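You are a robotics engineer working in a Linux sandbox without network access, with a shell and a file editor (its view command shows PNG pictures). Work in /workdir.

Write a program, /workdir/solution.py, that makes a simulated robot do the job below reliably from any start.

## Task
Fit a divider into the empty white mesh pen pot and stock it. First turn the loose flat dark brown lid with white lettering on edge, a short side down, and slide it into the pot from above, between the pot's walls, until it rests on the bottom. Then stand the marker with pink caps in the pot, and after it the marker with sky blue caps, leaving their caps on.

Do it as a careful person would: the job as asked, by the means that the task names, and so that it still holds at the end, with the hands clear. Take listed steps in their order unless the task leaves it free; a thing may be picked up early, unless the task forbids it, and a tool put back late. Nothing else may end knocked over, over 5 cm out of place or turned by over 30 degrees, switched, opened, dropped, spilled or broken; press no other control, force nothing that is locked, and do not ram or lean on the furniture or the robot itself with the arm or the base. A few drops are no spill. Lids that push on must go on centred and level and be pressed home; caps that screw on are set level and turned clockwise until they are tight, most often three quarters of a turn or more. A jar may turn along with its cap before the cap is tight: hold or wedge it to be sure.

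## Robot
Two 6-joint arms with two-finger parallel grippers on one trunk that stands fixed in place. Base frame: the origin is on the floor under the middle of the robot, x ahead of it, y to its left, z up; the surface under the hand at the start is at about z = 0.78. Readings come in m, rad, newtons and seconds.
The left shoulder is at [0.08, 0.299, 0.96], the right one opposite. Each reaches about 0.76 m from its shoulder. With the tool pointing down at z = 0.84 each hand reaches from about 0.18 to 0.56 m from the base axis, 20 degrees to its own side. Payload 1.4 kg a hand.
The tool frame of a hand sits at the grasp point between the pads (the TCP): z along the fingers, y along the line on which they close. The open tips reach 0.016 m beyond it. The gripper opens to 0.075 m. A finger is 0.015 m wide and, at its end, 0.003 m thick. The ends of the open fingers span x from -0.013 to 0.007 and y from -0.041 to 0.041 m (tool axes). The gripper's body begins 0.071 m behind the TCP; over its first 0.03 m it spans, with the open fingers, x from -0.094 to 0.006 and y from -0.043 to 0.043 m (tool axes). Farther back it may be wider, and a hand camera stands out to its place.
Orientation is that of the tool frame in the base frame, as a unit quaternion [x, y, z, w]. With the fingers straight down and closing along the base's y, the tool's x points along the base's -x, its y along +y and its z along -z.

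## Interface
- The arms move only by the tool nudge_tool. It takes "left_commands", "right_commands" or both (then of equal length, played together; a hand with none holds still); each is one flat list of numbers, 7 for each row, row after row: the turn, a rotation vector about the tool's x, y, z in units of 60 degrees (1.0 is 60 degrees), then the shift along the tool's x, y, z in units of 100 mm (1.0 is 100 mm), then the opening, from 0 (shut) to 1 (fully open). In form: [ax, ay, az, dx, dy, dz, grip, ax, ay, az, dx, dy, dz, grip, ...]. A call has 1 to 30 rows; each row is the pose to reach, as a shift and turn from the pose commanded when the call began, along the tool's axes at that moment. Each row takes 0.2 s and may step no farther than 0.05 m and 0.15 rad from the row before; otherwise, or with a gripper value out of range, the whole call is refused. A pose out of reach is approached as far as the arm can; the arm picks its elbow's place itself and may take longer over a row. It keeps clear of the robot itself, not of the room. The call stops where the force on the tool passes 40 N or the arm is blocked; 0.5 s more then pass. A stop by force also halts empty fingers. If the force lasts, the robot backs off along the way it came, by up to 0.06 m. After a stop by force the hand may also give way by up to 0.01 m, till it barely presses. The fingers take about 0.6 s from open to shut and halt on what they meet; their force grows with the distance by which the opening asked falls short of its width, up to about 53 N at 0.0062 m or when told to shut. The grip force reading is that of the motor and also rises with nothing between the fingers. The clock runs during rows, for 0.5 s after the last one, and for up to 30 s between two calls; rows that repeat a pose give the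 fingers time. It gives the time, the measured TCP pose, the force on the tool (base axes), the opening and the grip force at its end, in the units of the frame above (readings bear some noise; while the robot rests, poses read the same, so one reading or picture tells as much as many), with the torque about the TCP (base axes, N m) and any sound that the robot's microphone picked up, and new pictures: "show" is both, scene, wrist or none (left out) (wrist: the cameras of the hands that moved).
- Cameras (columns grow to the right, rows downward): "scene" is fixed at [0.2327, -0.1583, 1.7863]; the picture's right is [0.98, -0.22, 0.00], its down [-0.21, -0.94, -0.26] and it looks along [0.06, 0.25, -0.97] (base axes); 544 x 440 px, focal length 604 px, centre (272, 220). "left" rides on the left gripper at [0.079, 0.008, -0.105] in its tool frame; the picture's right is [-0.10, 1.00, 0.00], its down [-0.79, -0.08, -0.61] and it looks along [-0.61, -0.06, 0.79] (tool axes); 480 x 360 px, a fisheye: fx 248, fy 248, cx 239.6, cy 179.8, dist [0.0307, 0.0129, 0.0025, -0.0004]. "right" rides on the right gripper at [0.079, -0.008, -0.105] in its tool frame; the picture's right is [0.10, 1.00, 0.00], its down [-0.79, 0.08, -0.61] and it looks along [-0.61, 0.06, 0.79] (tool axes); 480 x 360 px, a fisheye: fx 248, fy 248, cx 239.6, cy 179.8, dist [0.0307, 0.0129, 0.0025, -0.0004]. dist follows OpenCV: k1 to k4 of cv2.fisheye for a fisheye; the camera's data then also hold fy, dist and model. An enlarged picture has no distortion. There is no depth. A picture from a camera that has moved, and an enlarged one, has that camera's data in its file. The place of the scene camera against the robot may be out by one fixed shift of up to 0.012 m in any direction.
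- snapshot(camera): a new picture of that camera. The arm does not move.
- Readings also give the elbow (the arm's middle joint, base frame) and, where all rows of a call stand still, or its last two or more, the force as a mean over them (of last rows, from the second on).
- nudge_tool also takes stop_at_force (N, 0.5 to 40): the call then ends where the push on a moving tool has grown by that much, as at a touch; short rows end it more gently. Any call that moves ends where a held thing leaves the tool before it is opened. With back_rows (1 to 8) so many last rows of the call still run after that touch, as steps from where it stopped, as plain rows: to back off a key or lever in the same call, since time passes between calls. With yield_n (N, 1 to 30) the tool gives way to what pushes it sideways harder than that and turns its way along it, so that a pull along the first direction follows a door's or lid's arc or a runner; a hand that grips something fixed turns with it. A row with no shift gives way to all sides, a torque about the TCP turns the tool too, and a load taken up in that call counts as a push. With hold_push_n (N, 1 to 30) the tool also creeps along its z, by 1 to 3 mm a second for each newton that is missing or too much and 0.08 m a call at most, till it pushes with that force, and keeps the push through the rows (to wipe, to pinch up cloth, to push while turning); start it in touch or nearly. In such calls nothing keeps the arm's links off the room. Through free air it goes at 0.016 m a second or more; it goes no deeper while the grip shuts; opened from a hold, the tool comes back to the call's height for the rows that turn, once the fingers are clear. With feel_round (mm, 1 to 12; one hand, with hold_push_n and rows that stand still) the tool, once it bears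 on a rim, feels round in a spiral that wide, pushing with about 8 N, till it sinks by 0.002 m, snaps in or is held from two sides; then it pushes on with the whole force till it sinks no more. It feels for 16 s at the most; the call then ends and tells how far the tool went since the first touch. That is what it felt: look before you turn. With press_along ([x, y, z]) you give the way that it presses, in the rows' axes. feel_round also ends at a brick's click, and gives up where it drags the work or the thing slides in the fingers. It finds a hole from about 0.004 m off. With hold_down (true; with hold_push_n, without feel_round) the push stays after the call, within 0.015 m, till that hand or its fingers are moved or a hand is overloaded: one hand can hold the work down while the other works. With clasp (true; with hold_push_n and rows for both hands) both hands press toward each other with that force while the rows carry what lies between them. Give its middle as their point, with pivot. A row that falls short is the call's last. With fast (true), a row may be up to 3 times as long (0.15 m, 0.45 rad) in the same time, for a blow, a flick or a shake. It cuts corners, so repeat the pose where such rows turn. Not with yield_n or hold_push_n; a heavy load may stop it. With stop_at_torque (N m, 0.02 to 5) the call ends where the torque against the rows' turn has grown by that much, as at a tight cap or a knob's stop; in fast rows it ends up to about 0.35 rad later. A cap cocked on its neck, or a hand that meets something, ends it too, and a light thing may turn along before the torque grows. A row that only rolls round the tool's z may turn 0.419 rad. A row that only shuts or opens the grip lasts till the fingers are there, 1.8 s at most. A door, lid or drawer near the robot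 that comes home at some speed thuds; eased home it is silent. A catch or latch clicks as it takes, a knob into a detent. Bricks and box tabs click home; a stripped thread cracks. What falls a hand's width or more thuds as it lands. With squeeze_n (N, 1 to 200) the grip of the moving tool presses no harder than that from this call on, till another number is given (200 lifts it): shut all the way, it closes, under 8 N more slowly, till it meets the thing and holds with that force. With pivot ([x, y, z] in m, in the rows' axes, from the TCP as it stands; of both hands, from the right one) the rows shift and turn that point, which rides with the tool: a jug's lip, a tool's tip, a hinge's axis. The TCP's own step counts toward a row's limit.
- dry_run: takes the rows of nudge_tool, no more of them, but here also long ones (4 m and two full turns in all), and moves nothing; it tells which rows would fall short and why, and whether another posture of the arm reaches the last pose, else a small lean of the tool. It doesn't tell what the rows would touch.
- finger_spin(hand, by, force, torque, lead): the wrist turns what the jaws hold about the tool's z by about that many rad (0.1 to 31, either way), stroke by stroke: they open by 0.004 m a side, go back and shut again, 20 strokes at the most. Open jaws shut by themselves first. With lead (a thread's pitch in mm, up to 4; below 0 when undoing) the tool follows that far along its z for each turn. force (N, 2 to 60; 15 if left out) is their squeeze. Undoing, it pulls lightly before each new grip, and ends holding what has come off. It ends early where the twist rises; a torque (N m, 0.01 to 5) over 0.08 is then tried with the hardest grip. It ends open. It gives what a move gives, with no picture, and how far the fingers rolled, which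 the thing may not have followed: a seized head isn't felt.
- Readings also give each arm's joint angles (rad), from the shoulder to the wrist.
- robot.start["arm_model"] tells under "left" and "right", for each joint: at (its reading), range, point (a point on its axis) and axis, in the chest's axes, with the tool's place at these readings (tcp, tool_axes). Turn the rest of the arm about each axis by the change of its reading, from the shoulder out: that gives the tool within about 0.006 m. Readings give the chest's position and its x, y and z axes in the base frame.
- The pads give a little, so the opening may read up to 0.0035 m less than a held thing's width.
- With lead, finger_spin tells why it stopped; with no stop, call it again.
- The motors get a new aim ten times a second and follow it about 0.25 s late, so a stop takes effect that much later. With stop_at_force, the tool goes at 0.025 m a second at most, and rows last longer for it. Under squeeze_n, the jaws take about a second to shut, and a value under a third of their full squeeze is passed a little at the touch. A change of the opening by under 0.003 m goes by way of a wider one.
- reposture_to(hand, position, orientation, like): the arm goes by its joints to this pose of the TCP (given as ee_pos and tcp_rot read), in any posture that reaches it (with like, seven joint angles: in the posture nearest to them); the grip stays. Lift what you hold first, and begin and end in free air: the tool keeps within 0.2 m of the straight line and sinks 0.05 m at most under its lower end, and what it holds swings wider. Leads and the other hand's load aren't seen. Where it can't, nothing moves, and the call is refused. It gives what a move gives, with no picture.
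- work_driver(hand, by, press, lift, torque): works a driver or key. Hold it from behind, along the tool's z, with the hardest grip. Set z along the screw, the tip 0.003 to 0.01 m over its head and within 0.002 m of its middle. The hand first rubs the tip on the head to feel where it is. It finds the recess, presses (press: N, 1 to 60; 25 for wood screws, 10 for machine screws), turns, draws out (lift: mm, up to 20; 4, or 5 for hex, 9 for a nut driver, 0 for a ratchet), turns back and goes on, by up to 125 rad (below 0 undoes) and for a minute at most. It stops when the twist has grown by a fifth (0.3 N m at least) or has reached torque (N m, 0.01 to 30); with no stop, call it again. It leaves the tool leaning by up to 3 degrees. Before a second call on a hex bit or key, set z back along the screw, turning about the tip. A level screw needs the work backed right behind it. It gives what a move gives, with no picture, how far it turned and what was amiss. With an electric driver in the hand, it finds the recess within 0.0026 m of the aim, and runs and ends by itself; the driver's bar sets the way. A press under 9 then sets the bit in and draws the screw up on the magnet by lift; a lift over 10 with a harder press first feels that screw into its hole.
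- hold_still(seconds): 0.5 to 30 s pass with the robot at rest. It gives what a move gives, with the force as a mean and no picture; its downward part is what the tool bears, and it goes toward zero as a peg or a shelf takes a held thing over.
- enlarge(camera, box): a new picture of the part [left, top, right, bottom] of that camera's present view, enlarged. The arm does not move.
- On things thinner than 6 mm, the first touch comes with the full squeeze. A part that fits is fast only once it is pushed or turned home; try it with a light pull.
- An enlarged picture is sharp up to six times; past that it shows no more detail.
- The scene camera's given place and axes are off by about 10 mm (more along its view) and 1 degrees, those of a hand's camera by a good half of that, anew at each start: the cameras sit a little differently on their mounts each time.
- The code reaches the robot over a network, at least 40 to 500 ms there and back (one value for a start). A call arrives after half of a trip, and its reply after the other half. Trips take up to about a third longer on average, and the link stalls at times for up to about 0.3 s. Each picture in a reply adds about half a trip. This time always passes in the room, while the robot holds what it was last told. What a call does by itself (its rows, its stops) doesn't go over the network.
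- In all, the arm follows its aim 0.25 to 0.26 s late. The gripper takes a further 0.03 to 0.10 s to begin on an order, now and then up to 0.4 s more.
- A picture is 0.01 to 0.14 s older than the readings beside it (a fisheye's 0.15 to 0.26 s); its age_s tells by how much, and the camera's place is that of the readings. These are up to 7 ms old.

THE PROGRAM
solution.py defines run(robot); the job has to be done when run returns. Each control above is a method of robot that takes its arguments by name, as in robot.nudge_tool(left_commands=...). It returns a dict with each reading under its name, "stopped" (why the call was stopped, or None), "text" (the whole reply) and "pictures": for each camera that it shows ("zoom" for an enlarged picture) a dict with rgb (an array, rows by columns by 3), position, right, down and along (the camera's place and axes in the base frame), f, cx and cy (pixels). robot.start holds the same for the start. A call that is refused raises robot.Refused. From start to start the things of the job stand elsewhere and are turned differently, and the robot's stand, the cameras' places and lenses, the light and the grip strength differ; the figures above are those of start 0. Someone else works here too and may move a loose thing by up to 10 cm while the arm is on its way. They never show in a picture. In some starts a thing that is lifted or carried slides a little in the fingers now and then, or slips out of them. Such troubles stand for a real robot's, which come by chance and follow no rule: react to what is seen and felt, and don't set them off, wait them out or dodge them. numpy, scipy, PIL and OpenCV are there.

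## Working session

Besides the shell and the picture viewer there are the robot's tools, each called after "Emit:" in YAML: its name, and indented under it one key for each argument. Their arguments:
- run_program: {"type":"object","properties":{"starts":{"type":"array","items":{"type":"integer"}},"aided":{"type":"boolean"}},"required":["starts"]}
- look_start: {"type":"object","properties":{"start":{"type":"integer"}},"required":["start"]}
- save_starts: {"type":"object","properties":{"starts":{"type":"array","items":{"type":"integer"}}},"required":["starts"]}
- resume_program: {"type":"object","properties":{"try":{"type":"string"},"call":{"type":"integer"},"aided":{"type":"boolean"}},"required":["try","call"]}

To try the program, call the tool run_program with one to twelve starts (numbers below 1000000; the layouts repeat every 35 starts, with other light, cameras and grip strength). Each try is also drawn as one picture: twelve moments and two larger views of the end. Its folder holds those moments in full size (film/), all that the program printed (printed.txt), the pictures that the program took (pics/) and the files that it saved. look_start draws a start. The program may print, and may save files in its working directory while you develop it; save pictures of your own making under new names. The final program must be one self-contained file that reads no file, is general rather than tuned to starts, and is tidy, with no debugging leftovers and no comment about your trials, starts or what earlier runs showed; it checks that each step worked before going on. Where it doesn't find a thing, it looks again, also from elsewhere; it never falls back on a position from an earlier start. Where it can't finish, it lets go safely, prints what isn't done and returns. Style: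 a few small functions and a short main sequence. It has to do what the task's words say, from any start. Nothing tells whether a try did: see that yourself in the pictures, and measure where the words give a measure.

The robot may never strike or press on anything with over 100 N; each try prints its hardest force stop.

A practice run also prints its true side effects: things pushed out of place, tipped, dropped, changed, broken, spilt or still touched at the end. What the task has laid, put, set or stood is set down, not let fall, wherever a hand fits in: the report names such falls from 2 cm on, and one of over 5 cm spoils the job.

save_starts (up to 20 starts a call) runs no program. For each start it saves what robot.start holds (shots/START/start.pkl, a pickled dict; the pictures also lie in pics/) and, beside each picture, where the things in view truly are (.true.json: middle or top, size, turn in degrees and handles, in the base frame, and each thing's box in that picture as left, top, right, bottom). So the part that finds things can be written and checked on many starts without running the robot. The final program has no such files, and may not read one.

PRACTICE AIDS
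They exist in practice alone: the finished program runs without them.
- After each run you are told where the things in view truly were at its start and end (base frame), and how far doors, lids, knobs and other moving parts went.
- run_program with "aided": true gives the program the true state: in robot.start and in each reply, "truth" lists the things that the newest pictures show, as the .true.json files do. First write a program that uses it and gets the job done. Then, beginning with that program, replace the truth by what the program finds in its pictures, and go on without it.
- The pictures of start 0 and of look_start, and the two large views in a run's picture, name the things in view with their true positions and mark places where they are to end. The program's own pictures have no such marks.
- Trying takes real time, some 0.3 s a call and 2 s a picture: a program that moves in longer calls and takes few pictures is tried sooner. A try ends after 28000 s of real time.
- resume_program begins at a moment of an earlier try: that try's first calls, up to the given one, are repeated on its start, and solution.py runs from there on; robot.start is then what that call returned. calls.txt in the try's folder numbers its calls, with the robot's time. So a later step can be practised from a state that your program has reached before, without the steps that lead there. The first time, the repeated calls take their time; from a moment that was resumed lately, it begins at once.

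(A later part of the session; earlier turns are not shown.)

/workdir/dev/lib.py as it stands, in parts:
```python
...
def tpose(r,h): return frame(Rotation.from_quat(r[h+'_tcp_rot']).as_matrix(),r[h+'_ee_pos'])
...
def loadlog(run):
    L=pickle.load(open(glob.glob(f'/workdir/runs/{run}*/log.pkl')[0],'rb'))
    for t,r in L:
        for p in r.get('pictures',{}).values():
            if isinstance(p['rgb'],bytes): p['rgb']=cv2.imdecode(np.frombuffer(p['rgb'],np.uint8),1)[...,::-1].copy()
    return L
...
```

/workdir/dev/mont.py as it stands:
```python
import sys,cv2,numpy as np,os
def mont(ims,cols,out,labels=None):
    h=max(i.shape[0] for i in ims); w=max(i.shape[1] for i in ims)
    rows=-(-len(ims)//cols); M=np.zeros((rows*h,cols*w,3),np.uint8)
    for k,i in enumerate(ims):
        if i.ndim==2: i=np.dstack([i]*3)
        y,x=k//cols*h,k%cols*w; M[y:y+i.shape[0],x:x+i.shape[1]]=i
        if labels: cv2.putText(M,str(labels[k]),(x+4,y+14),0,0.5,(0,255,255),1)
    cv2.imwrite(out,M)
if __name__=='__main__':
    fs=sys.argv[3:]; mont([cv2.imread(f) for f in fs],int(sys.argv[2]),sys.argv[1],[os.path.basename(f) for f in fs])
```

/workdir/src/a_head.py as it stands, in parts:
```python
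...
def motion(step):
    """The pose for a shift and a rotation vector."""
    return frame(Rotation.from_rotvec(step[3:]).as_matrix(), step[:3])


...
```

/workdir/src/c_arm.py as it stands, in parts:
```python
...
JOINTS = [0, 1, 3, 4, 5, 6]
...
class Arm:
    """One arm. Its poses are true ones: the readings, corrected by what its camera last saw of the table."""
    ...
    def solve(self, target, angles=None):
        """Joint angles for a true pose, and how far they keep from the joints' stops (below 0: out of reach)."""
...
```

```bash
cd /workdir; ls runs runs/009_start1; tail -n 30 runs/009_start1/dbg.txt | cut -c1-220; tail -n 8 runs/009_start1/calls.txt | cut -c1-250; echo; cat runs/009_start2/dbg.txt | cut -c1-220;  tail -n 8 runs/009_start2/calls.txt | cut -c1-250
```

```text
runs:
003_start0
004_start0
005_start0
005_start1
005_start3
006_start0
006_start1
006_start3
006_start8
007_start0
007_start1
007_start3
007_start8
008_start0
009_start0
009_start1
009_start2

runs/009_start1:
calls.txt
dbg.txt
film
film.png
log.pkl
pics
printed.txt
solution.py
== put_in blue marker
  move left t=268.4 calls 1 left [ -1.7  -1.2 -21. ] [-0.  -0.   0.2] F [-6.4, -0.8, -2.9]
   !! 142 stopped in row 30 (left hand): the arm was blocked (hand on something outside); the commanded pose is now the measured one []
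  move left t=275.2 calls 1 left [ -48.1   61.7 -207.2] [  6.4  39.8 -44.8] F [-9.8, 2.5, 0.1]
== TROUBLE in put_in the left arm was stopped: stopped in row 30 (left hand): the arm was blocked (hand on something outside); the commanded pose is now the measured one
Traceback (most recent call last):
  File "solution.py", line 609, in run
    try: _run(_Robot(robot))
         ~~~~^^^^^^^^^^^^^^^
  File "solution.py", line 550, in run
    put_in(bench, arm, thing, held, pot, aside)
    ~~~~~~^^^^^^^^^^^^^^^^^^^^^^^^^^^^^^^^^^^^^
  File "solution.py", line 602, in g
    try: return f(*a, **k)
                ~^^^^^^^^^
  File "solution.py", line 520, in put_in
    arm.move(leaning(pot[:3, 3] + 0.13 * UP + 0.04 * turn("z", side)[:3, 0] + 0.09 * across * (1 if aside >= 0 else -1), side, 26))
    ~~~~~~~~^^^^^^^^^^^^^^^^^^^^^^^^^^^^^^^^^^^^^^^^^^^^^^^^^^^^^^^^^^^^^^^^^^^^^^^^^^^^^^^^^^^^^^^^^^^^^^^^^^^^^^^^^^^^^^^^^^^^^^^
  File "solution.py", line 595, in _amove
    try: return _move(s, target, *a, **k)
                ~~~~~^^^^^^^^^^^^^^^^^^^^
  File "solution.py", line 388, in move
    self.play([step_between(poses[k], pose) for pose in poses[k + 1:k + 30] + poses[k:k + 30][-1:]],
    ~~~~~~~~~^^^^^^^^^^^^^^^^^^^^^^^^^^^^^^^^^^^^^^^^^^^^^^^^^^^^^^^^^^^^^^^^^^^^^^^^^^^^^^^^^^^^^^^
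  File "solution.py", line 381, in play
    raise Trouble(f"the {self.hand} arm was stopped: {self.reply['stopped']}")
<run_path>.Trouble: the left arm was stopped: stopped in row 30 (left hand): the arm was blocked (hand on something outside); the commanded pose is now the measured one

135 256.1 s nudge_tool
136 257.1 s nudge_tool
137 257.3 s snapshot
138 262.3 s nudge_tool
139 263.7 s nudge_tool
140 263.9 s snapshot
141 268.4 s nudge_tool
142 275.2 s nudge_tool

    fit fingers 0.60 moved [-1.9 -1.4  0.4  0.5  0.2 -0.5] at [ 264.4 -466.6  973.7]
    fit fingers 0.60 moved [ 1.8  0.3 -7.9  0.2  0.1 -0.2] at [304.2 136.1 983.2]
  move right t=2.4 calls 1 left [ 0.   0.7 -0.5] [ 0.1 -0.1 -0.1] F [-1.4, 1.8, -1.8]
  move right t=5.1 calls 1 left [ 0.  -1.6  0.7] [ 0.1  0.5 -0.6] F [1.9, -1.3, 2.3]
  move left t=6.7 calls 1 left [-1.1  0.6  0.6] [-0.  -0.1 -0. ] F [-5.6, 2.7, -3.7]
  move left t=12.8 calls 1 left [ 1.5 -0.8 -1.1] [-0.2  0.8  0. ] F [3.0, 1.7, 2.4]
    fit lid 0.93 moved [ 0.8 -1.   0.   0.   0.   0.2] at [ 367.  -200.8  785.7]
    fit lid 0.94 moved [-0.   0.   0.   0.   0.   0.1] at [ 367.1 -200.8  785.7] size 0.9907
    fit pot 0.47 moved [-0.9 -1.1  0.   0.   0.  -1.4] at [391.1 -39.1 878. ]
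== pick_up lid
    fit lid 0.94 moved [ 0.8 -0.9  0.   0.   0.   0.4] at [ 367.1 -200.8  785.7]
  move right t=40.0 calls 2 left [ 3.7 -2.9  3.1] [-1.1 -0.2 -0.2] F [0.6, -0.8, 1.2]
  look #26 call 20 right True 182 corr [-31.8  -7.6   1.5] [-1.4 -1.   1.6] tcp [ 339.3 -257.3  903. ] gap 0.0751
      TRUE brown ink pad lid [0.4, -0.2, 0.786] yaw -90.0 tilt 0 [0.78, 0.791]
      TRUE pink marker [0.37, 0.115, 0.787] yaw 0.0 tilt 90 [0.78, 0.793]
      TRUE sky blue marker [0.46, 0.135, 0.787] yaw 0.0 tilt 90 [0.78, 0.793]
      TRUE pen pot [0.424, -0.038, 0.829] yaw 10.0 tilt 0 [0.78, 0.878]
    fit lid 0.83 moved [-0.  -0.   0.   0.   0.  -0.2] at [ 367.  -200.7  785.7]
  move right t=44.0 calls 1 left [-1.8  1.7 -2.1] [ 0.1 -0.2  0.3] F [-4.7, 0.8, -0.3]
  look #30 call 22 right True 179 corr [ 0.3  1.4 -0.5] [-0.1 -0.1 -0.1] tcp [ 365.7 -243.6  895.8] gap 0.0751
    fit lid 0.83 moved [-0.1 -0.1 -0.   0.   0.   0.1] at [ 367.  -200.6  785.7]
  move right t=49.0 calls 2 left [-0.1  0.1  0.1] [-0.1  0.1  0. ] F [-0.1, 1.2, 1.3]
  look #35 call 25 right True 107 corr [-1.1  1.5 -0.9] [ 0.2  0.3 -0.3] tcp [ 365.9 -245.   837.6] gap 0.0751
    fit lid 0.86 moved [ 0.  -0.1 -0.   0.   0.  -0.1] at [ 366.9 -200.7  785.6]
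  move right t=56.1 calls 4 left [-0.7  0.4 -1.1] [0.1 0.1 0. ] F [1.6, 0.2, -0.7]
  look #42 call 30 right True 88 corr [-0.1 -0.   0.2] [-0.2  0.  -0. ] tcp [ 366.3 -246.3  814.4] gap 0.0751
    fit lid 0.87 moved [ 0.  -0.1 -0.   0.   0.   0. ] at [ 366.8 -200.7  785.6]
   !! 34 stopped in row 2 (right hand): the force on the tool passed its limit at 40 N (the readings are from after the stop); the commanded pose is now the measured one []
  move right t=63.2 calls 4 left [-8.9  2.9  2.6] [1.7 1.9 1.2] F [-0.4, -0.3, -0.1]
== TROUBLE in pick_up the right arm was stopped: stopped in row 2 (right hand): the force on the tool passed its limit at 40 N (the readings are from after the stop); the commanded pose is now the measured one
Traceback (most recent call last):
  File "solution.py", line 609, in run
    try: _run(_Robot(robot))
         ~~~~^^^^^^^^^^^^^^^
  File "solution.py", line 549, in run
    arm, held = pick_up(bench, thing)
                ~~~~~~~^^^^^^^^^^^^^^
  File "solution.py", line 602, in g
    try: return f(*a, **k)
                ~^^^^^^^^^
  File "solution.py", line 490, in pick_up
    arm.move(pose @ grasp, 0.001)
    ~~~~~~~~^^^^^^^^^^^^^^^^^^^^^
  File "solution.py", line 595, in _amove
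    try: return _move(s, target, *a, **k)
                ~~~~~^^^^^^^^^^^^^^^^^^^^
  File "solution.py", line 388, in move
    self.play([step_between(poses[k], pose) for pose in poses[k + 1:k + 30] + poses[k:k + 30][-1:]],
    ~~~~~~~~~^^^^^^^^^^^^^^^^^^^^^^^^^^^^^^^^^^^^^^^^^^^^^^^^^^^^^^^^^^^^^^^^^^^^^^^^^^^^^^^^^^^^^^^
  File "solution.py", line 381, in play
    raise Trouble(f"the {self.hand} arm was stopped: {self.reply['stopped']}")
<run_path>.Trouble: the right arm was stopped: stopped in row 2 (right hand): the force on the tool passed its limit at 40 N (the readings are from after the stop); the commanded pose is now the measured one

27 53.6 s nudge_tool
28 54.9 s nudge_tool
29 56.1 s nudge_tool
30 56.4 s snapshot
31 59.5 s nudge_tool
32 60.7 s nudge_tool
33 62.0 s nudge_tool
34 63.2 s nudge_tool
```

```bash
cd /workdir; cat runs/009_start0/dbg.txt | cut -c1-200
```

```text
    fit fingers 0.60 moved [ 0.9  2.2 -6.3  0.3  0.2 -0.5] at [ 292.4 -413.   979.7]
    fit fingers 0.59 moved [-7.6 -0.   6.3  0.  -0.  -0. ] at [ 332.   282.3 1008.3]
  move right t=2.1 calls 1 left [-1.2  0.3  0.1] [ 0.1 -0.2  0.1] F [-3.6, 2.1, -2.6]
  move right t=4.5 calls 1 left [ 0.7 -1.2  1.4] [ 0.3  0.7 -0.3] F [2.2, -1.3, 1.7]
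  move left t=5.5 calls 1 left [-0.7  0.2 -1.3] [-0.  0.  0.] F [-2.9, 0.1, -2.9]
  move left t=9.2 calls 1 left [0.4 0.6 0.4] [-0.   0.7 -0.3] F [2.2, 0.9, 2.2]
    fit lid 0.89 moved [ 1.2 -0.4  0.   0.   0.   0.2] at [415.6 -97.2 785.7]
    fit lid 0.93 moved [-0.  -0.1  0.   0.   0.  -0. ] at [415.4 -97.2 785.7] size 1.0215
    fit pot 0.46 moved [0.7 0.1 0.  0.  0.  1.5] at [434.7  46.1 878. ]
== pick_up lid
    fit lid 0.93 moved [ 1.2 -0.6  0.   0.   0.   0.2] at [415.4 -97.2 785.7]
  move right t=32.3 calls 2 left [ 3.5 -2.   4.2] [-1.  -0.3 -0.5] F [-0.6, -1.9, 0.9]
  look #26 call 20 right True 158 corr [12.3 -0.   7.7] [-3.7  0.6 -1. ] tcp [ 431.4 -145.2  910.3] gap 0.0751
      TRUE brown ink pad lid [0.4, -0.1, 0.786] yaw -90.0 tilt 0 [0.78, 0.791]
      TRUE pink marker [0.37, 0.215, 0.787] yaw 0.0 tilt 90 [0.78, 0.793]
      TRUE sky blue marker [0.46, 0.235, 0.787] yaw 0.0 tilt 90 [0.78, 0.793]
      TRUE pen pot [0.421, 0.044, 0.829] yaw 61.0 tilt 0 [0.78, 0.878]
    fit lid 0.82 moved [-0.1  0.1 -0.   0.   0.  -0.2] at [415.5 -97.1 785.7]
  move right t=36.9 calls 2 left [-0.4  0.7 -0.6] [0.1 0.2 0.1] F [0.0, 0.2, 0.9]
  look #31 call 23 right True 86 corr [ 0.6  0.5 -1.4] [ 0.1  0.2 -0.2] tcp [ 415.8 -141.9  836.4] gap 0.0751
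    fit lid 0.88 moved [0.1 0.1 0.1 0.  0.  0.1] at [415.6 -97.2 785.8]
  move right t=42.5 calls 4 left [-0.5  0.5 -2.3] [-0.1  0.1 -0.1] F [0.3, 0.4, -0.7]
  look #38 call 28 right True 79 corr [-0.3  0.2 -0.1] [0.2 0.  0.1] tcp [ 414.9 -142.5  813.1] gap 0.0751
    fit lid 0.90 moved [-0.   0.1  0.1  0.   0.   0. ] at [415.6 -97.2 785.9]
  move right t=45.9 calls 2 left [-0.2 -0.2  0.3] [0.1 0.1 0.1] F [-0.1, 0.5, 2.5]
  look #43 call 31 right True 73 corr [-0.3  0.5 -0. ] [-0.1  0.1 -0.1] tcp [ 415.3 -142.8  798.8] gap 0.0751
  move right t=49.9 calls 1 left [-4.9 -1.4 -8.8] [ 1.  -0.3  0.6] F [-0.4, 0.3, -2.0]
  look #47 call 34 right True 79 corr [ 0.3 -0.2 -0.3] [-0.  -0.1  0.1] tcp [ 410.  -144.2  819.5] gap 0.0678
      TRUE brown ink pad lid [0.395, -0.101, 0.806] yaw -90.0 tilt 1 [0.799, 0.813]
    fit lid 0.90 moved [-0.4 -0.7  0.3 -0.  -0.3 -0. ] at [410.1 -98.5 806.8]
== put_in lid
  move right t=54.8 calls 1 left [ 0.2  0.2 -0.7] [ 0.  0. -0.] F [0.0, -0.6, -2.7]
  move right t=62.5 calls 2 left [-1.5 -2.1  6.2] [ 0.5 -0.2  0.1] F [-4.6, -2.4, -2.0]
  look #53 call 38 right True 238 corr [-5.9 10.1  3.2] [ 4.3 -5.7  2.2] tcp [ 459.   -39.2 1017.3] gap 0.0678
      TRUE brown ink pad lid [0.438, -0.05, 0.97] yaw 44.0 tilt 62 [0.924, 1.016]
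    fit pot 0.22 moved [0.5 0.9 0.  0.  0.  0. ] at [435.2  47.  878. ]
  move right t=70.5 calls 1 left [ 3.8  0.6 -6.2] [ 0.2  0.6 -0.5] F [1.9, 2.3, 0.4]
  look #57 call 40 right True 135 corr [-5.6 -3.1  4.6] [-0.6  0.3 -0.1] tcp [ 424.8   36.  1004.3] gap 0.0678
      TRUE brown ink pad lid [0.419, 0.042, 0.959] yaw 69.0 tilt 88 [0.912, 1.007]
    fit lid 0.92 moved [ 0.1 -0.   0.1 -0.1 -0.3 -0. ] at [432.9  43.8 958.3]
    fit pot 0.02 moved [-0.8 -0.8 -0.4  0.   0.   0. ] at [434.5  46.2 877.6]
  move right t=77.8 calls 4 left [-0.   0.6 -1.3] [0.1 0.1 0.4] F [0.1, -0.2, -1.4]
  look #65 call 45 right True 138 corr [-1.4  1.2 -0.3] [-0.3 -0.1  0. ] tcp [425.4  40.7 981.3] gap 0.0678
      TRUE brown ink pad lid [0.42, 0.046, 0.937] yaw 47.0 tilt 89 [0.889, 0.984]
    fit lid 0.92 moved [ 0.  -0.   0.1 -0.1 -0.2 -0. ] at [433.5  49.1 935.4]
    fit pot 0.04 moved [-0.5 -0.5 -0.3  0.   0.   0. ] at [434.8  46.6 877.7]
  move right t=84.3 calls 4 left [-0.3 -0.9 -0.6] [-0.1  0.2 -0.3] F [-2.2, -1.6, -2.9]
  look #73 call 50 right True 130 corr [0.1 0.9 0.5] [ 0.2  0.  -0.2] tcp [426.8  38.9 982.7] gap 0.0678
      TRUE brown ink pad lid [0.421, 0.044, 0.938] yaw 75.0 tilt 89 [0.89, 0.985]
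    fit lid 0.92 moved [ 0.  -0.   0.  -0.1 -0.   0. ] at [435.1  46.6 936.8]
    fit pot 0.05 moved [ 0.4  0.4 -0.   0.   0.   0. ] at [435.6  47.4 878. ]
  move right t=91.9 calls 4 left [-0.8 -0.6 -2.1] [-0.1  0.3  0.1] F [-2.8, -1.7, -1.0]
  look #81 call 55 right True 133 corr [ 0.1 -0.5  1.2] [-0.1  0.1 -0.1] tcp [426.3  37.8 954.9] gap 0.067
      TRUE brown ink pad lid [0.42, 0.043, 0.902] yaw 19.0 tilt 89 [0.854, 0.949]
    fit lid 0.92 moved [-6.5  0.6  0.5 -0.2 -0.8 -0.6] at [433.5  45.8 902.5]
    fit pot 0.21 moved [ 0.1  1.1 -0.5  0.   0.   0. ] at [435.3  48.1 877.5]
  move right t=97.9 calls 3 left [-0.1  0.5 -0.3] [ 0.2 -0.1 -0.2] F [0.7, -0.3, 1.2]
  look #88 call 59 right True 131 corr [ 1.6 -1.9  0.4] [ 0.3 -0.   0.2] tcp [429.5  38.4 917.5] gap 0.067
      TRUE brown ink pad lid [0.423, 0.043, 0.864] yaw 54.0 tilt 88 [0.817, 0.912]
      TRUE pen pot [0.422, 0.043, 0.829] yaw 60.0 tilt 0 [0.78, 0.878]
    fit pot 0.23 moved [-1.2 -3.   1.1  0.   0.   0. ] at [434.2  44.  879.1]
  move right t=101.7 calls 2 left [ 0.3 -1.  -0.2] [ 0.3  0.  -0.1] F [-0.3, -1.2, 0.8]
  look #93 call 62 right True 134 corr [ 0.3  0.1 -0.2] [-0.1 -0.  -0.1] tcp [428.6  38.9 917.1] gap 0.067
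      TRUE brown ink pad lid [0.422, 0.043, 0.864] yaw 57.0 tilt 88 [0.817, 0.911]
    fit pot 0.25 moved [-1.1 -2.9  1.   0.   0.   0. ] at [434.2  44.1 879. ]
  move right t=104.8 calls 1 left [0.1 0.5 0.8] [-0.2  0.2 -0.2] F [-0.7, -0.2, 2.4]
  look #97 call 64 right True 132 corr [-0.8 -0.1  0.3] [ 0.   0.1 -0.1] tcp [427.2  40.2 894.7] gap 0.067
      TRUE brown ink pad lid [0.421, 0.045, 0.841] yaw 52.0 tilt 88 [0.794, 0.889]
      TRUE pen pot [0.421, 0.044, 0.829] yaw 60.0 tilt 0 [0.78, 0.878]
    fit pot 0.06 moved [0.6 0.1 1.4 0.  0.  0. ] at [435.8  47.1 879.4]
  look #101 call 66 right True 127 corr [-0.2  0.5 -0.2] [ 0.  0. -0.] tcp [426.7  40.7 894.1] gap 0.075
      TRUE brown ink pad lid [0.421, 0.041, 0.831] yaw -135.0 tilt 91 [0.784, 0.878]
  move right t=111.6 calls 1 left [ 2.4  2.1 -3.6] [ 0.1 -0.2 -0.1] F [3.2, 2.1, 0.2]
  move right t=120.4 calls 2 left [13.9 14.3 -0.2] [-0.  -7.7 -0.3] F [6.3, 5.3, 2.6]
  look #106 call 70 right True 357 corr [5.9 7.9 1.1] [ 0.2 -2.5  0.2] tcp [ 418.2   35.3 1028.9] gap 0.075
      TRUE brown ink pad lid [0.421, 0.042, 0.831] yaw -140.0 tilt 90 [0.784, 0.878]
      TRUE pen pot [0.421, 0.043, 0.829] yaw 60.0 tilt 0 [0.78, 0.878]
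  move right t=125.4 calls 1 left [-0.1  0.   0. ] [-0.  0. -0.] F [4.2, 3.9, 2.6]
  move right t=133.8 calls 2 left [-2.4  0.2 -1.2] [-0.4 -0.   0.4] F [3.2, -1.3, 2.4]
    fit pot 0.62 moved [-0.8 -0.3  0.   0.   0.   0.7] at [435.2  45.7 878. ]
== pick_up pink marker
    fit pink marker 0.76 moved [-1.8 -0.1  0.   0.   0.   0.2] at [384.1 204.2 786.7]
  move left t=144.9 calls 2 left [1.7 1.1 3. ] [ 0.8 -0.7  0.9] F [0.6, 1.4, -0.6]
  look #120 call 81 left True 183 corr [15.1  8.1  4.3] [ 0.8 -0.9 -3.7] tcp [400.7 253.4 905.7] gap 0.0749
    fit pink marker 0.67 moved [-0.3  0.1 -0.1  0.   0.   0.4] at [383.9 203.8 786.6]
  move left t=148.6 calls 1 left [ 0.6 -0.2  1.4] [ 0.3 -0.2 -0.4] F [0.1, 0.9, 1.6]
  look #124 call 83 left True 121 corr [0.3 0.3 0. ] [-0.2  0.1  0. ] tcp [384.4 243.9 839.7] gap 0.0749
    fit pink marker 0.68 moved [ 0.9 -0.1 -0.   0.   0.  -0.1] at [384.1 204.7 786.5]
  move left t=154.1 calls 4 left [-2.4 -0.9 -2.2] [-0.4  0.1 -0.3] F [-0.9, 1.0, -1.8]
  look #131 call 88 left True 94 corr [-0.6 -0.2 -1. ] [0.3 0.4 0.4] tcp [380.7 243.6 812. ] gap 0.0749
    fit pink marker 0.66 moved [-0.   0.2  0.2  0.   0.   0. ] at [383.8 204.7 786.8]
  move left t=159.3 calls 4 left [-0.4  0.4  0.2] [ 0.1 -0.2 -0.2] F [0.2, 0.2, -0.5]
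  look #138 call 93 left True 94 corr [0.3 0.4 0.3] [ 0.   0.  -0.1] tcp [383.4 245.5 815.9] gap 0.0749
    fit pink marker 0.67 moved [ 0.1  0.1 -0.   0.   0.  -0.1] at [383.7 204.8 786.7]
  move left t=164.7 calls 4 left [2.6 0.3 3. ] [ 0.4  0.5 -0.1] F [-0.9, 2.3, 6.4]
  look #145 call 98 left True 91 corr [0.3 0.6 0.2] [ 0.2  0.1 -0.1] tcp [386.3 245.7 801.6] gap 0.0748
  move left t=170.9 calls 1 left [ -8.3  -1.8 -15.1] [-2.  -0.7 -0.4] F [0.5, 1.1, -2.8]
  look #149 call 101 left True 111 corr [ 0.2 -0.4 -0.9] [ 0.  -0.   0.1] tcp [374.2 242.5 815.1] gap 0.0133
      TRUE pink marker [0.361, 0.213, 0.8] yaw 0.0 tilt 89 [0.793, 0.808]
    fit pink marker 0.52 moved [ 0.2  0.4 -1.3 -0.   1.   0.8] at [374.2 203.  798.9]
== put_in pink marker
  move left t=175.8 calls 1 left [ 0.  -2.8 -2.2] [-0.2 -0.2  0.1] F [-0.8, 0.9, -1.9]
  move left t=183.5 calls 2 left [-2.4  2.8  2. ] [-0.4  0.2  0.1] F [-3.2, 4.0, -1.8]
  look #155 call 105 left True 204 corr [-7.  -6.5  0.4] [-2.6 -0.  -0.4] tcp [ 342.2  -10.1 1010.4] gap 0.0133
      TRUE pink marker [0.326, -0.011, 0.98] yaw -123.0 tilt 33 [0.927, 1.033]
    fit pot 0.41 moved [ 0.6  0.9  0.   0.   0.  -0. ] at [435.8  46.6 878. ]
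  move left t=189.9 calls 1 left [ 0.9 -4.2 -4.6] [-0.5  1.   0.4] F [1.7, -2.1, 0.3]
  look #159 call 107 left True 103 corr [-3.1  1.5  0.9] [0.2 0.4 0.5] tcp [ 418.7   28.9 1029.3] gap 0.0133
      TRUE pink marker [0.414, 0.019, 1.001] yaw -125.0 tilt 6 [0.941, 1.06]
    fit pink marker 0.38 moved [-1.9 -0.1 -2.8  0.  -3.4  0.1] at [430.2  21.4 985.8]
    fit pot 0.05 moved [ 1.6 -0.8  0.3  0.   0.  -0. ] at [437.5  45.8 878.3]
  move left t=195.7 calls 4 left [-0.8  0.5 -1.4] [ 0.1  0.5 -0. ] F [-2.8, 1.8, -2.0]
  look #167 call 112 left True 134 corr [-0.2  1.2 -1.2] [ 0.  -0.4 -0.1] tcp [ 420.    33.2 1010.4] gap 0.0133
      TRUE pink marker [0.415, 0.023, 0.983] yaw -125.0 tilt 9 [0.923, 1.042]
    fit pink marker 0.39 moved [ 0.4 -0.   0.2 -0.   0.5 -0. ] at [429.7  26.2 966.9]
    fit pot 0.18 moved [-0.2  0.4 -0.3  0.   0.  -0. ] at [435.7  47.  877.7]
  move left t=201.4 calls 3 left [ 0.6 -0.3  0. ] [-0.2 -0.2 -0.1] F [-1.7, 1.7, 0.0]
  look #174 call 116 left True 139 corr [ 1.6  2.4 -0.2] [-0.2  0.  -0.3] tcp [423.   33.8 985.3] gap 0.0133
      TRUE pink marker [0.418, 0.023, 0.958] yaw -124.0 tilt 8 [0.899, 1.018]
    fit pink marker 0.36 moved [-1.3 -0.  -0.1  0.  -2.8  0.1] at [433.2  26.6 940.7]
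    fit pot 0.28 moved [-0.8  1.3  0.   0.   0.  -0. ] at [435.1  47.9 878. ]
  move left t=206.4 calls 3 left [-0.5 -0.7 -0.6] [-0.1  0.3  0.1] F [-1.6, 2.3, -1.8]
  look #181 call 120 left True 149 corr [-0.  -0.2  0.2] [0.  0.  0.1] tcp [422.1  29.5 986.9] gap 0.0133
      TRUE pink marker [0.416, 0.019, 0.959] yaw -125.0 tilt 11 [0.9, 1.018]
    fit pink marker 0.38 moved [0.4 0.  0.  0.  0.4 0.1] at [430.3  23.9 941.9]
    fit pot 0.30 moved [-1.   1.3 -0.   0.   0.  -0. ] at [434.8  47.9 878. ]
  move left t=210.8 calls 2 left [-0.  -0.8 -0.5] [ 0.2 -0.1 -0.1] F [0.8, 0.3, 2.4]
  look #187 call 123 left True 150 corr [-0.7 -1.2 -0.6] [ 0.1 -0.  -0. ] tcp [421.6  28.5 940.8] gap 0.0133
      TRUE pink marker [0.415, 0.018, 0.914] yaw -125.0 tilt 10 [0.854, 0.973]
    fit pot 0.34 moved [-1.9  1.6  0.3  0.   0.  -0. ] at [433.9  48.2 878.3]
  move left t=216.2 calls 4 left [-1.4  2.8 -3.7] [ 0.   0.8 -0.1] F [-1.9, 0.4, -0.3]
  look #194 call 128 left True 148 corr [ 0.  -0.5 -0.1] [-0.   0.1  0. ] tcp [420.9  32.9 938.1] gap 0.0133
      TRUE pink marker [0.414, 0.023, 0.911] yaw -125.0 tilt 11 [0.852, 0.97]
    fit pot 0.34 moved [-1.9  1.7  0.2  0.   0.  -0. ] at [433.9  48.3 878.2]
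  move left t=221.5 calls 3 left [ 0.4 -0.6  0.2] [-0.1  0.  -0. ] F [0.0, 1.7, 2.0]
  look #200 call 132 left True 142 corr [1.  1.2 0.1] [ 0.1 -0.  -0.1] tcp [423.7  31.1 908.2] gap 0.0133
      TRUE pink marker [0.417, 0.021, 0.881] yaw -125.0 tilt 10 [0.822, 0.94]
    fit pot 0.33 moved [-1.3  1.3 -0.3  0.   0.  -0. ] at [434.5  47.9 877.7]
  look #204 call 134 left True 148 corr [-0.4 -0.2 -0.1] [0.  0.1 0. ] tcp [422.9  31.9 906.3] gap 0.0303
      TRUE brown ink pad lid [0.423, 0.044, 0.831] yaw 45.0 tilt 86 [0.784, 0.879]
      TRUE pink marker [0.434, 0.019, 0.875] yaw -127.0 tilt 21 [0.817, 0.932]
  move left t=228.5 calls 1 left [ 3.6 -2.7 -1.2] [ 0.3 -0.5  0.1] F [3.3, -2.1, 0.3]
  move left t=234.4 calls 1 left [-3.1  1.8  0.2] [-0.6  0.2  0.3] F [-2.8, -0.1, -0.9]
  look #208 call 137 left True 313 corr [ 2.6 -5.1  3. ] [-0.4 -0.1  0.1] tcp [ 393.9   71.4 1031.3] gap 0.0303
  move left t=239.3 calls 1 left [0. 0. 0.] [ 0. -0.  0.] F [-2.3, 2.0, -1.1]
  move left t=245.2 calls 1 left [0.3 0.1 1.5] [-0.5  0.6 -0.1] F [2.6, -0.2, 2.0]
    fit pot 0.56 moved [-0.7 -0.3  0.   0.   0.   1.5] at [435.3  45.7 878. ]
== pick_up blue marker
    fit blue marker 0.76 moved [-0.4 -1.1  0.   0.   0.   0.2] at [475.1 225.6 786.7]
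  move left t=257.9 calls 2 left [-2.3  1.   3.1] [ 0.1 -0.3  0.4] F [-2.2, -0.6, 1.1]
  look #221 call 147 left True 165 corr [ 4.8  7.3 -1.6] [ 2.3 -0.5  0.1] tcp [477.5 273.9 899.9] gap 0.0748
    fit blue marker 0.65 moved [-0.9  0.6 -0.4  0.   0.   0.2] at [474.5 224.7 786.3]
  move left t=263.4 calls 2 left [ 1.8 -0.7  0.1] [0.2 0.1 0.1] F [0.0, -0.3, 2.0]
  look #226 call 150 left True 128 corr [ 1.3  1.1 -0.5] [0.3 0.5 0.3] tcp [477.4 265.1 837.6] gap 0.0748
    fit blue marker 0.70 moved [ 0.6  0.2 -0.   0.   0.  -0.1] at [474.3 225.2 786.3]
  move left t=269.2 calls 4 left [ 0.1  0.2 -1.3] [-0.3 -0.1  0.1] F [-4.0, -0.3, 1.3]
  look #233 call 155 left True 114 corr [ 0.5  0.1 -0.1] [ 0.1  0.  -0.1] tcp [474.6 265.5 813.6] gap 0.0748
    fit blue marker 0.67 moved [-0.1 -0.   0.1  0.   0.   0. ] at [474.3 225.1 786.4]
  move left t=275.0 calls 4 left [2.5 0.8 2.9] [ 0.6  0.3 -0.1] F [1.7, 3.0, 5.5]
  look #240 call 160 left True 100 corr [-0.   0.2  0.6] [-0.1  0.2 -0. ] tcp [476.6 266.1 801.6] gap 0.0747
  move left t=281.7 calls 1 left [-10.6  -2.9 -22.7] [-2.7 -0.1 -1.2] F [-0.1, -0.3, -2.9]
  look #244 call 163 left True 133 corr [ 0.2 -0.3 -1.4] [-0.1 -0.2  0. ] tcp [463.1 262.6 807.3] gap 0.0131
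      TRUE sky blue marker [0.448, 0.232, 0.793] yaw 0.0 tilt 90 [0.786, 0.8]
    fit blue marker 0.33 moved [-0.4  0.2  0.5  0.   0.2 -0.3] at [462.7 221.5 792.6]
== put_in blue marker
  move left t=287.3 calls 1 left [-1.  -4.  -3.4] [ 0.1 -0.7  0.5] F [0.1, 1.7, -1.5]
  move left t=294.8 calls 2 left [ 1.  -0.6  5.2] [-0.1  0.5 -0.2] F [4.0, -1.6, 1.4]
  look #250 call 167 left True 221 corr [-7.1 -4.5  3.5] [-2.4  0.2 -0.5] tcp [ 446.5  137.5 1016.7] gap 0.0131
      TRUE sky blue marker [0.431, 0.135, 0.985] yaw -123.0 tilt 34 [0.932, 1.038]
    fit pot 0.52 moved [ 1.2  0.6  0.   0.   0.  -0. ] at [436.5  46.3 878. ]
  move left t=300.7 calls 1 left [ 0.7  1.6 -1.1] [-0.3  0.1  1.2] F [3.3, -1.3, 1.0]
  look #254 call 169 left True 72 corr [-3.1  0.7 -0.4] [-0.1  0.1  0.4] tcp [ 444.6   67.6 1068. ] gap 0.0131
      TRUE sky blue marker [0.441, 0.057, 1.038] yaw -125.0 tilt 6 [0.979, 1.098]
    fit blue marker 0.26 moved [-9.9 -0.3 -6.7 -0.  -5.9  0.6] at [ 457.8   59.  1015. ]
    fit pot 0.00 moved [ 0. -0.  0.  0.  0. -0.] at [436.5  46.3 878. ]
  move left t=307.1 calls 4 left [ 0.7 -0.4  0.3] [-0. -0. -0.] F [-2.9, 1.3, -1.5]
  look #262 call 174 left True 119 corr [-0.2  0.1 -1.8] [ 0.3 -0.3 -0.2] tcp [ 447.2   64.9 1021.9] gap 0.0131
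      TRUE sky blue marker [0.441, 0.054, 0.993] yaw -125.0 tilt 12 [0.934, 1.052]
    fit blue marker 0.28 moved [-1.1 -0.2 -2.5  0.   0.5  0.1] at [457.6  56.7 966.4]
    fit pot 0.17 moved [-0.3  0.9 -0.3  0.   0.  -0. ] at [436.2  47.2 877.7]
  move left t=312.8 calls 4 left [ 0.3  0.  -0.9] [-0.3 -0.   0. ] F [6.4, -3.2, 1.4]
  look #270 call 179 left True 126 corr [ 1.6  1.6 -0.6] [-0.2  0.1 -0.1] tcp [446.4  68.5 996.1] gap 0.0131
      TRUE sky blue marker [0.439, 0.058, 0.967] yaw -124.0 tilt 11 [0.908, 1.026]
    fit blue marker 0.24 moved [-1.7 -0.1 -1.9 -0.  -0.6  0. ] at [458.7  59.9 938.7]
    fit pot 0.31 moved [-1.3  2.1  0.6  0.   0.  -0. ] at [435.2  48.4 878.6]
  move left t=318.3 calls 4 left [-0.4 -0.4  2.1] [ 0.1 -0.3  0.2] F [0.8, -1.0, -0.5]
  look #278 call 184 left True 133 corr [-0.7 -0.3  0.2] [ 0.  -0.1 -0. ] tcp [ 442.3   66.8 1001.9] gap 0.0131
      TRUE sky blue marker [0.436, 0.056, 0.974] yaw -125.0 tilt 12 [0.914, 1.033]
    fit blue marker 0.26 moved [-0.1 -0.  -0.3 -0.   0.3  0.1] at [454.6  57.9 944.3]
    fit pot 0.30 moved [-1.3  2.   0.5  0.   0.  -0. ] at [435.2  48.2 878.5]
  move left t=322.4 calls 2 left [-0.  -0.3  0. ] [ 0.  -0.2 -0.1] F [0.0, -0.6, 2.0]
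  look #284 call 187 left True 129 corr [-0.3 -0.8  0. ] [ 0.2 -0.   0.1] tcp [442.7  66.7 954.7] gap 0.0131
      TRUE brown ink pad lid [0.423, 0.044, 0.831] yaw 46.0 tilt 87 [0.784, 0.879]
      TRUE sky blue marker [0.436, 0.056, 0.927] yaw -125.0 tilt 11 [0.868, 0.986]
    fit pot 0.46 moved [-1.6  2.6  0.2  0.   0.  -0. ] at [434.8  48.8 878.2]
  move left t=325.2 calls 1 left [-0.5 -0.3  0. ] [ 0.1  0.  -0.2] F [-0.8, 0.0, 1.2]
  look #288 call 189 left True 120 corr [ 0.3  0.2 -0.5] [ 0.2  0.2 -0. ] tcp [442.8  67.8 920.2] gap 0.0131
      TRUE sky blue marker [0.436, 0.057, 0.893] yaw -125.0 tilt 12 [0.834, 0.952]
    fit pot 0.49 moved [-1.8  3.3  0.3  0.   0.  -0. ] at [434.6  49.6 878.3]
  look #292 call 191 left True 115 corr [-0.1 -0.1 -0.1] [-0.  -0.1 -0. ] tcp [443.2  67.5 920.5] gap 0.0304
      TRUE brown ink pad lid [0.423, 0.044, 0.831] yaw 47.0 tilt 88 [0.784, 0.878]
      TRUE pink marker [0.433, 0.019, 0.875] yaw -127.0 tilt 21 [0.817, 0.933]
      TRUE sky blue marker [0.448, 0.042, 0.872] yaw -110.0 tilt 26 [0.816, 0.929]
  move left t=331.1 calls 1 left [ 3.7 -2.1 -4.7] [-0.1 -0.3 -0. ] F [1.9, -2.0, 0.6]
  move left t=336.9 calls 1 left [-2.5  3.7  1.7] [0.2 0.4 0.4] F [-4.3, 3.8, -3.0]
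  look #296 call 194 left True 280 corr [ 3.9 -3.7  2.4] [-0.5 -0.1 -0.2] tcp [ 396.5   74.3 1032.1] gap 0.0304
  move left t=342.1 calls 1 left [0.1 0.  0. ] [-0. -0. -0.] F [-3.5, 2.2, -2.2]
  move left t=348.1 calls 1 left [-0.6 -1.8 -0.5] [-0.4  0.4 -0.1] F [0.4, 1.0, 0.2]
```

```bash
cd /workdir; grep -n "== " runs/009_start1/dbg.txt | head -20; sed -n '/== pick_up blue/,/TROUBLE/p' runs/009_start1/dbg.txt | cut -c1-200; cat > /tmp/a.py <<'E'
exec(open('/workdir/dev/lib.py').read())
np.set_printoptions(precision=2,suppress=True,linewidth=200)
for run,n in(('009_start1',5),('009_start2',7)):
    L=loadlog(run)
    R=[r for t,r in L if t=='nudge_tool'][-n:]
    for r in R:
        h='left' if 'left_commands' in r['args'] else 'right'
        c=np.reshape(r['args'][h+'_commands'],(-1,7))
        print(h,len(c),c[-1],'pos',np.array(r[h+'_ee_pos'])*1000,'J',np.array(r[h+'_joint angles']),'F',r[h+'_ft_force'],r['stopped'])
    print(R[-1]['text'])
print(L[0][1]['arm_model']['left'])
E
python /tmp/a.py
```

```text
10:== pick_up lid
31:== put_in lid
68:== pick_up pink marker
85:== put_in pink marker
124:== pick_up blue marker
141:== put_in blue marker
145:== TROUBLE in put_in the left arm was stopped: stopped in row 30 (left hand): the arm was blocked (hand on something outside); the commanded pose is now the measured one
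== pick_up blue marker
    fit blue marker 0.70 moved [ 1.  -0.1  0.   0.   0.  -0.3] at [516.1 165.  786.7]
  move left t=241.5 calls 2 left [-4.3  1.4  3.2] [ 0.3 -0.4  0.2] F [-5.1, -0.5, -0.9]
  look #187 call 125 left True 155 corr [ 1.3  3.7 -0.3] [1.9 1.7 0.7] tcp [513.2 210.2 901.3] gap 0.0746
    fit blue marker 0.56 moved [-2.8  0.4 -0.4  0.   0.  -0.1] at [515.7 162.3 786.3]
  move left t=246.4 calls 2 left [-0.1 -1.  -2. ] [-0.2 -0.2  0. ] F [1.9, 0.4, 1.4]
  look #192 call 128 left True 95 corr [ 0.4 -0.9 -0. ] [ 0.1 -0.1 -0.1] tcp [516.2 200.4 835.9] gap 0.0746
    fit blue marker 0.69 moved [ 0.6 -0.  -0.4  0.   0.  -0.1] at [515.7 162.8 785.8]
  move left t=252.4 calls 4 left [0.5 1.  0.7] [-0.2 -0.1 -0.1] F [-5.1, -1.1, 0.7]
  look #199 call 133 left True 81 corr [-0.6 -2.   0.4] [0.  0.  0.4] tcp [516.  201.9 815.6] gap 0.0746
    fit blue marker 0.54 moved [-0.1 -0.1 -0.1  0.   0.   0.1] at [515.8 162.8 785.8]
  move left t=257.1 calls 3 left [-0.4 -0.3 -0.1] [ 0.  -0.  -0.1] F [0.0, -0.7, 1.5]
  look #205 call 137 left True 55 corr [0.6 0.2 0.2] [ 0.   0.1 -0.1] tcp [516.3 202.7 797.5] gap 0.0746
  move left t=263.7 calls 1 left [ -5.6  -0.7 -13.7] [-1.5  0.1 -0.8] F [0.0, -0.2, -2.4]
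  look #209 call 140 left True 113 corr [-0.3  0.6 -0.8] [ 0.  -0.1  0.1] tcp [509.1 202.5 812.3] gap 0.0131
      TRUE sky blue marker [0.503, 0.184, 0.802] yaw 1.0 tilt 90 [0.796, 0.809]
    fit blue marker 0.13 moved [-1.5  0.  -2.9 -0.   3.   0.5] at [509.4 161.2 798.4]
== put_in blue marker
  move left t=268.4 calls 1 left [ -1.7  -1.2 -21. ] [-0.  -0.   0.2] F [-6.4, -0.8, -2.9]
   !! 142 stopped in row 30 (left hand): the arm was blocked (hand on something outside); the commanded pose is now the measured one []
  move left t=275.2 calls 1 left [ -48.1   61.7 -207.2] [  6.4  39.8 -44.8] F [-9.8, 2.5, 0.1]
== TROUBLE in put_in the left arm was stopped: stopped in row 30 (left hand): the arm was blocked (hand on something outside); the commanded pose is now the measured one
left 2 [-0.   -0.   -0.   -0.    0.01  0.    1.  ] pos [513.  210.9 797.4] J [-0.07  0.96  0.    1.33  0.91  1.05  1.52] F [0.0, -0.7, 1.5] None
left 3 [0. 0. 0. 0. 0. 0. 0.] pos [511.7 210.8 796.7] J [-0.07  0.96  0.    1.34  0.91  1.04  1.52] F [-0.7, -0.7, 1.2] None
left 4 [ 0.   -0.   -0.    0.15  0.01 -0.26  0.  ] pos [506.1 210.1 813. ] J [-0.07  0.94  0.    1.33  0.98  1.04  1.52] F [0.0, -0.2, -2.4] None
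left 14 [-0.   -0.   -0.    0.95  0.14 -1.61  0.  ] pos [504.4 208.9 979.7] J [-0.07  0.79  0.    0.91  1.54  1.04  1.52] F [-6.4, -0.8, -2.9] None
left 30 [-0.59 -0.09  1.35 -0.94  0.54  3.01  0.  ] pos [458.2 140.9 801.5] J [0.25 1.34 0.   0.51 1.58 1.32 0.34] F [-9.8, 2.5, 0.1] stopped in row 30 (left hand): the arm was blocked (hand on something outside); the commanded pose is now the measured one
time: 275.2
left_ee_pos: [0.4582, 0.1409, 0.8015]
left_tcp_rot: [-0.061, 0.981, -0.076, -0.168]
left_ft_force: [-9.8, 2.5, 0.1]
left_ft_torque: [0.01, 0.11, -0.01]
left_finger_gap: 0.0131
left_grip_force: 31.0
left_joint angles: [0.251, 1.337, 0.0, 0.508, 1.576, 1.325, 0.342]
left_elbow: [0.3253, 0.2317, 1.0218]
right_ee_pos: [0.246, -0.4462, 1.0201]
right_tcp_rot: [0.172, 0.982, -0.01, 0.077]
right_ft_force: [0.2, 1.1, -0.8]
right_ft_torque: [0.0, 0.03, -0.02]
right_finger_gap: 0.0751
right_grip_force: 0.0
right_joint angles: [-0.649, -0.098, 0.0, 1.742, 1.351, 1.518, -0.298]
right_elbow: [0.0553, -0.2983, 1.2252]
left joints allow a turn about the tool's z of: [0.0, -1.745]
chest position: [0.0, -0.0, 0.9599]
chest axes: [[1.0, -0.0001, -0.0001], [0.0001, 1.0, 0.0], [0.0001, 0.0, 1.0]]
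stops so far: 1
stopped in row 30 (left hand): the arm was blocked (hand on something outside); the commanded pose is now the measured one
right 2 [-0.01 -0.01  0.   -0.   -0.01 -0.    1.  ] pos [ 398.6 -241.6  812.7] J [-0.19  0.62  0.    1.92  0.75  1.05  1.32] F [2.0, -0.1, -0.5] None
right 2 [-0.01 -0.   -0.    0.01  0.01 -0.02  1.  ] pos [ 398.8 -241.5  812.3] J [-0.18  0.62  0.    1.92  0.74  1.05  1.31] F [3.9, -0.9, -0.6] None
right 2 [-0.   -0.   -0.    0.01  0.01 -0.03  1.  ] pos [ 399.  -241.6  814. ] J [-0.19  0.62  0.    1.92  0.74  1.05  1.31] F [1.6, 0.2, -0.7] None
right 3 [ 0.   -0.    0.   -0.09  0.01  0.14  1.  ] pos [ 403.8 -243.4  810.1] J [-0.19  0.62  0.    1.93  0.7   1.05  1.32] F [0.0, 0.9, 4.2] None
right 2 [ 0.02  0.01  0.01 -0.05 -0.04  0.11  1.  ] pos [ 403.1 -240.9  808.3] J [-0.19  0.65  0.    1.91  0.72  1.02  1.32] F [0.3, -1.4, 7.7] None
right 2 [ 0.01 -0.03 -0.01 -0.06 -0.03  0.08  1.  ] pos [ 402.2 -240.9  807.6] J [-0.19  0.65  0.    1.91  0.72  1.01  1.32] F [-0.6, -1.9, 12.3] None
right 2 [ 0.01 -0.04 -0.01 -0.06 -0.02  0.08  1.  ] pos [ 390.8 -239.1  800.5] J [-0.19  0.66  0.    1.94  0.73  1.03  1.31] F [-0.4, -0.3, -0.1] stopped in row 2 (right hand): the force on the tool passed its limit at 40 N (the readings are from after the stop); the commanded pose is now the measured one
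time: 63.2
left_ee_pos: [0.2508, 0.4489, 1.0185]
left_tcp_rot: [-0.174, 0.981, 0.016, 0.079]
left_ft_force: [0.9, -1.2, -0.4]
left_ft_torque: [0.01, 0.0, -0.03]
left_finger_gap: 0.0749
left_grip_force: 0.0
left_joint angles: [-0.641, -0.086, 0.0, 1.738, 1.333, 1.529, -0.286]
left_elbow: [0.056, 0.3, 1.2239]
right_ee_pos: [0.3908, -0.2391, 0.8005]
right_tcp_rot: [0.672, 0.685, 0.179, -0.219]
right_ft_force: [-0.4, -0.3, -0.1]
right_ft_torque: [0.08, 0.03, -0.02]
right_finger_gap: 0.0751
right_grip_force: 0.0
right_joint angles: [-0.192, 0.663, 0.0, 1.936, 0.73, 1.026, 1.309]
right_elbow: [0.2396, -0.3382, 1.1704]
right joints allow a turn about the tool's z of: [0.698, -3.491]
chest position: [-0.0001, -0.0, 0.96]
chest axes: [[1.0, 0.0, 0.0], [0.0, 1.0, 0.0], [0.0, 0.0, 1.0]]
stops so far: 1, the hardest at 40 N
stopped in row 2 (right hand): the force on the tool passed its limit at 40 N (the readings are from after the stop); the commanded pose is now the measured one
{'at': [0.51958, 0.23161, 0.0, 1.58336, 1.32453, 1.5783, 0.51766], 'range': [[-2.58309, 3.01942], [-1.53589, 2.05949], [0.0, 0.0], [0.03491, 3.05433], [-1.53589, 1.53589], [0.03491, 3.10669], [-2.05949, 2.05949]], 'point': [[0.06, 0.3, -0.0409], [0.0773, 0.29, 0.0], [0.0773, 0.29, 0.0], [0.13, 0.2599, 0.2569], [0.3489, 0.1347, 0.2559], [0.3833, 0.115, 0.182], [0.3492, 0.1348, 0.1466]], 'axis': [[0.0, 0.0, -1.0], [0.4966, 0.868, 0.0], [0.0, 0.0, 0.0], [0.4966, 0.868, 0.0], [0.4966, 0.868, 0.0], [0.868, -0.4966, 0.0019], [-0.0054, -0.0056, 1.0]], 'slides': [False, False, False, False, False, False, False], 'tcp': [0.3059, 0.1357, 0.0154], 'tool_axes': [[-1.0, 0.002, -0.0054], [0.002, 1.0, 0.0057], [0.0054, 0.0056, -1.0]]}
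```

View /workdir/runs/009_start1/film.png

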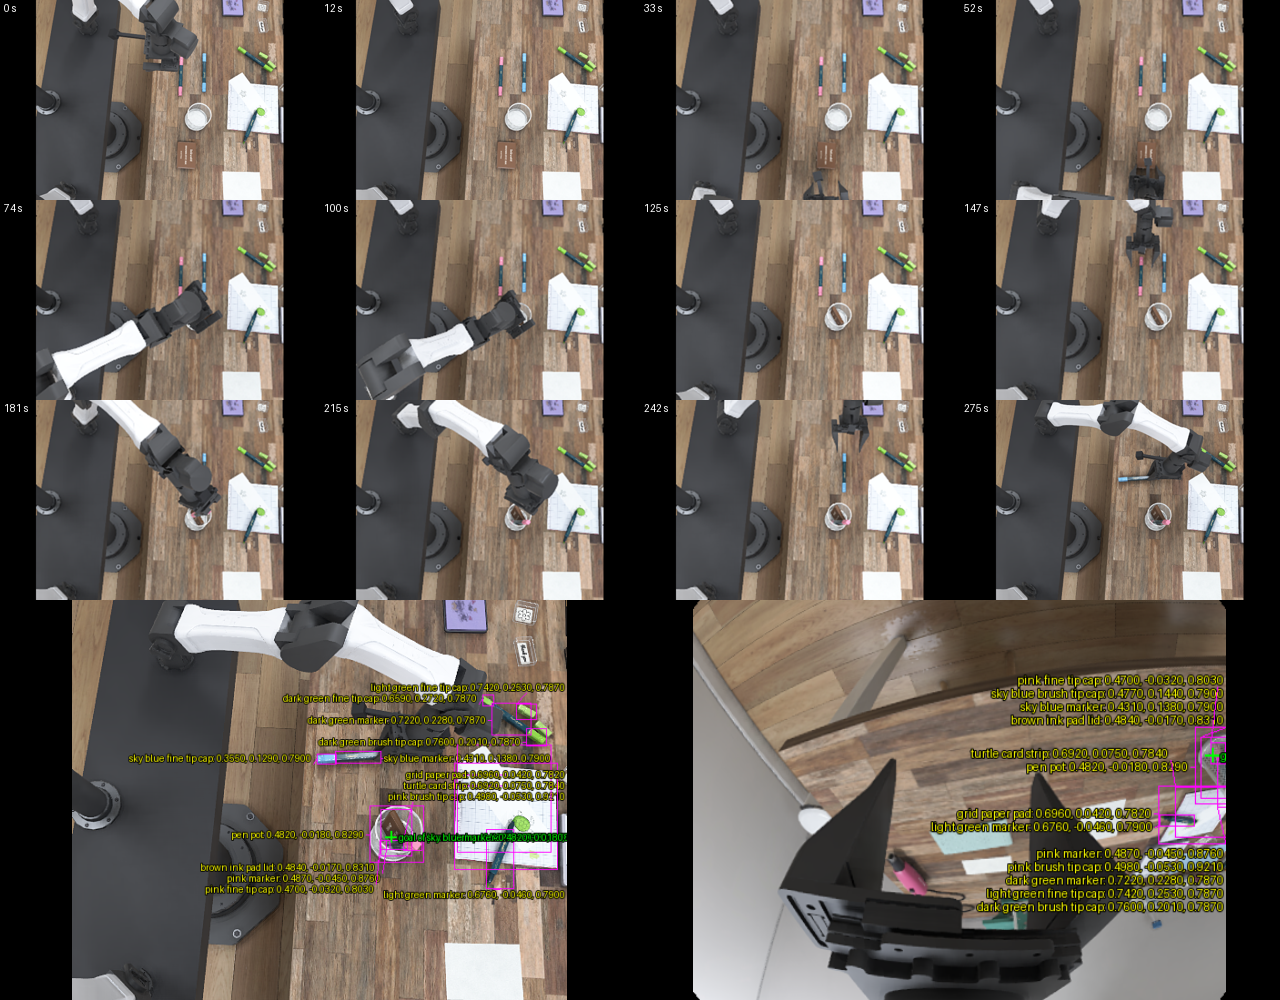

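```bash
cd /workdir; cat > /tmp/b.py <<'E'
exec(open('/workdir/dev/lib.py').read())
import matplotlib; matplotlib.use('Agg'); import matplotlib.pyplot as plt
np.set_printoptions(precision=1,suppress=True,linewidth=200)
class RB: pass
def chain(run,h):
    L=loadlog(run); rb=RB(); rb.start=L[0][1]; a=Arm(rb,h)
    C=tpose(L[0][1],h); qc=a.solve(C)[0]; out=[(qc,qc,'')]
    for t,r in L:
        if t=='nudge_tool' and h+'_commands' in r['args']:
            c=np.reshape(r['args'][h+'_commands'],(-1,7))[-1]
            C=C@motion(np.r_[c[3:6]/10,c[:3]*np.radians(60)])
            qm=a.solve(tpose(r,h),np.array(r[h+'_joint angles'])[JOINTS])[0]
            note=[l for l in r['text'].splitlines() if 'commanded' in l or 'short' in l or 'reach' in l]
            if note: C=tpose(r,h)
            qc=a.solve(C,qm)[0]; out.append((qc,qm,note))
    return out
if __name__=='__main__':
  o=chain(sys.argv[1],sys.argv[2])
  for k in range(1,len(o)):
    print(k,'dc',(o[k][0]-o[k-1][0])*1000,'dm',(o[k][1]-o[k-1][1])*1000,'e',(o[k][0]-o[k][1])*1000,str(o[k][2])[:100] if o[k][2] else '')
E
python /tmp/b.py 009_start0 right
```

```text
Traceback (most recent call last):
  File "/tmp/b.py", line 2, in <module>
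    import matplotlib; matplotlib.use('Agg'); import matplotlib.pyplot as plt
    ^^^^^^^^^^^^^^^^^
ModuleNotFoundError: No module named 'matplotlib'
```

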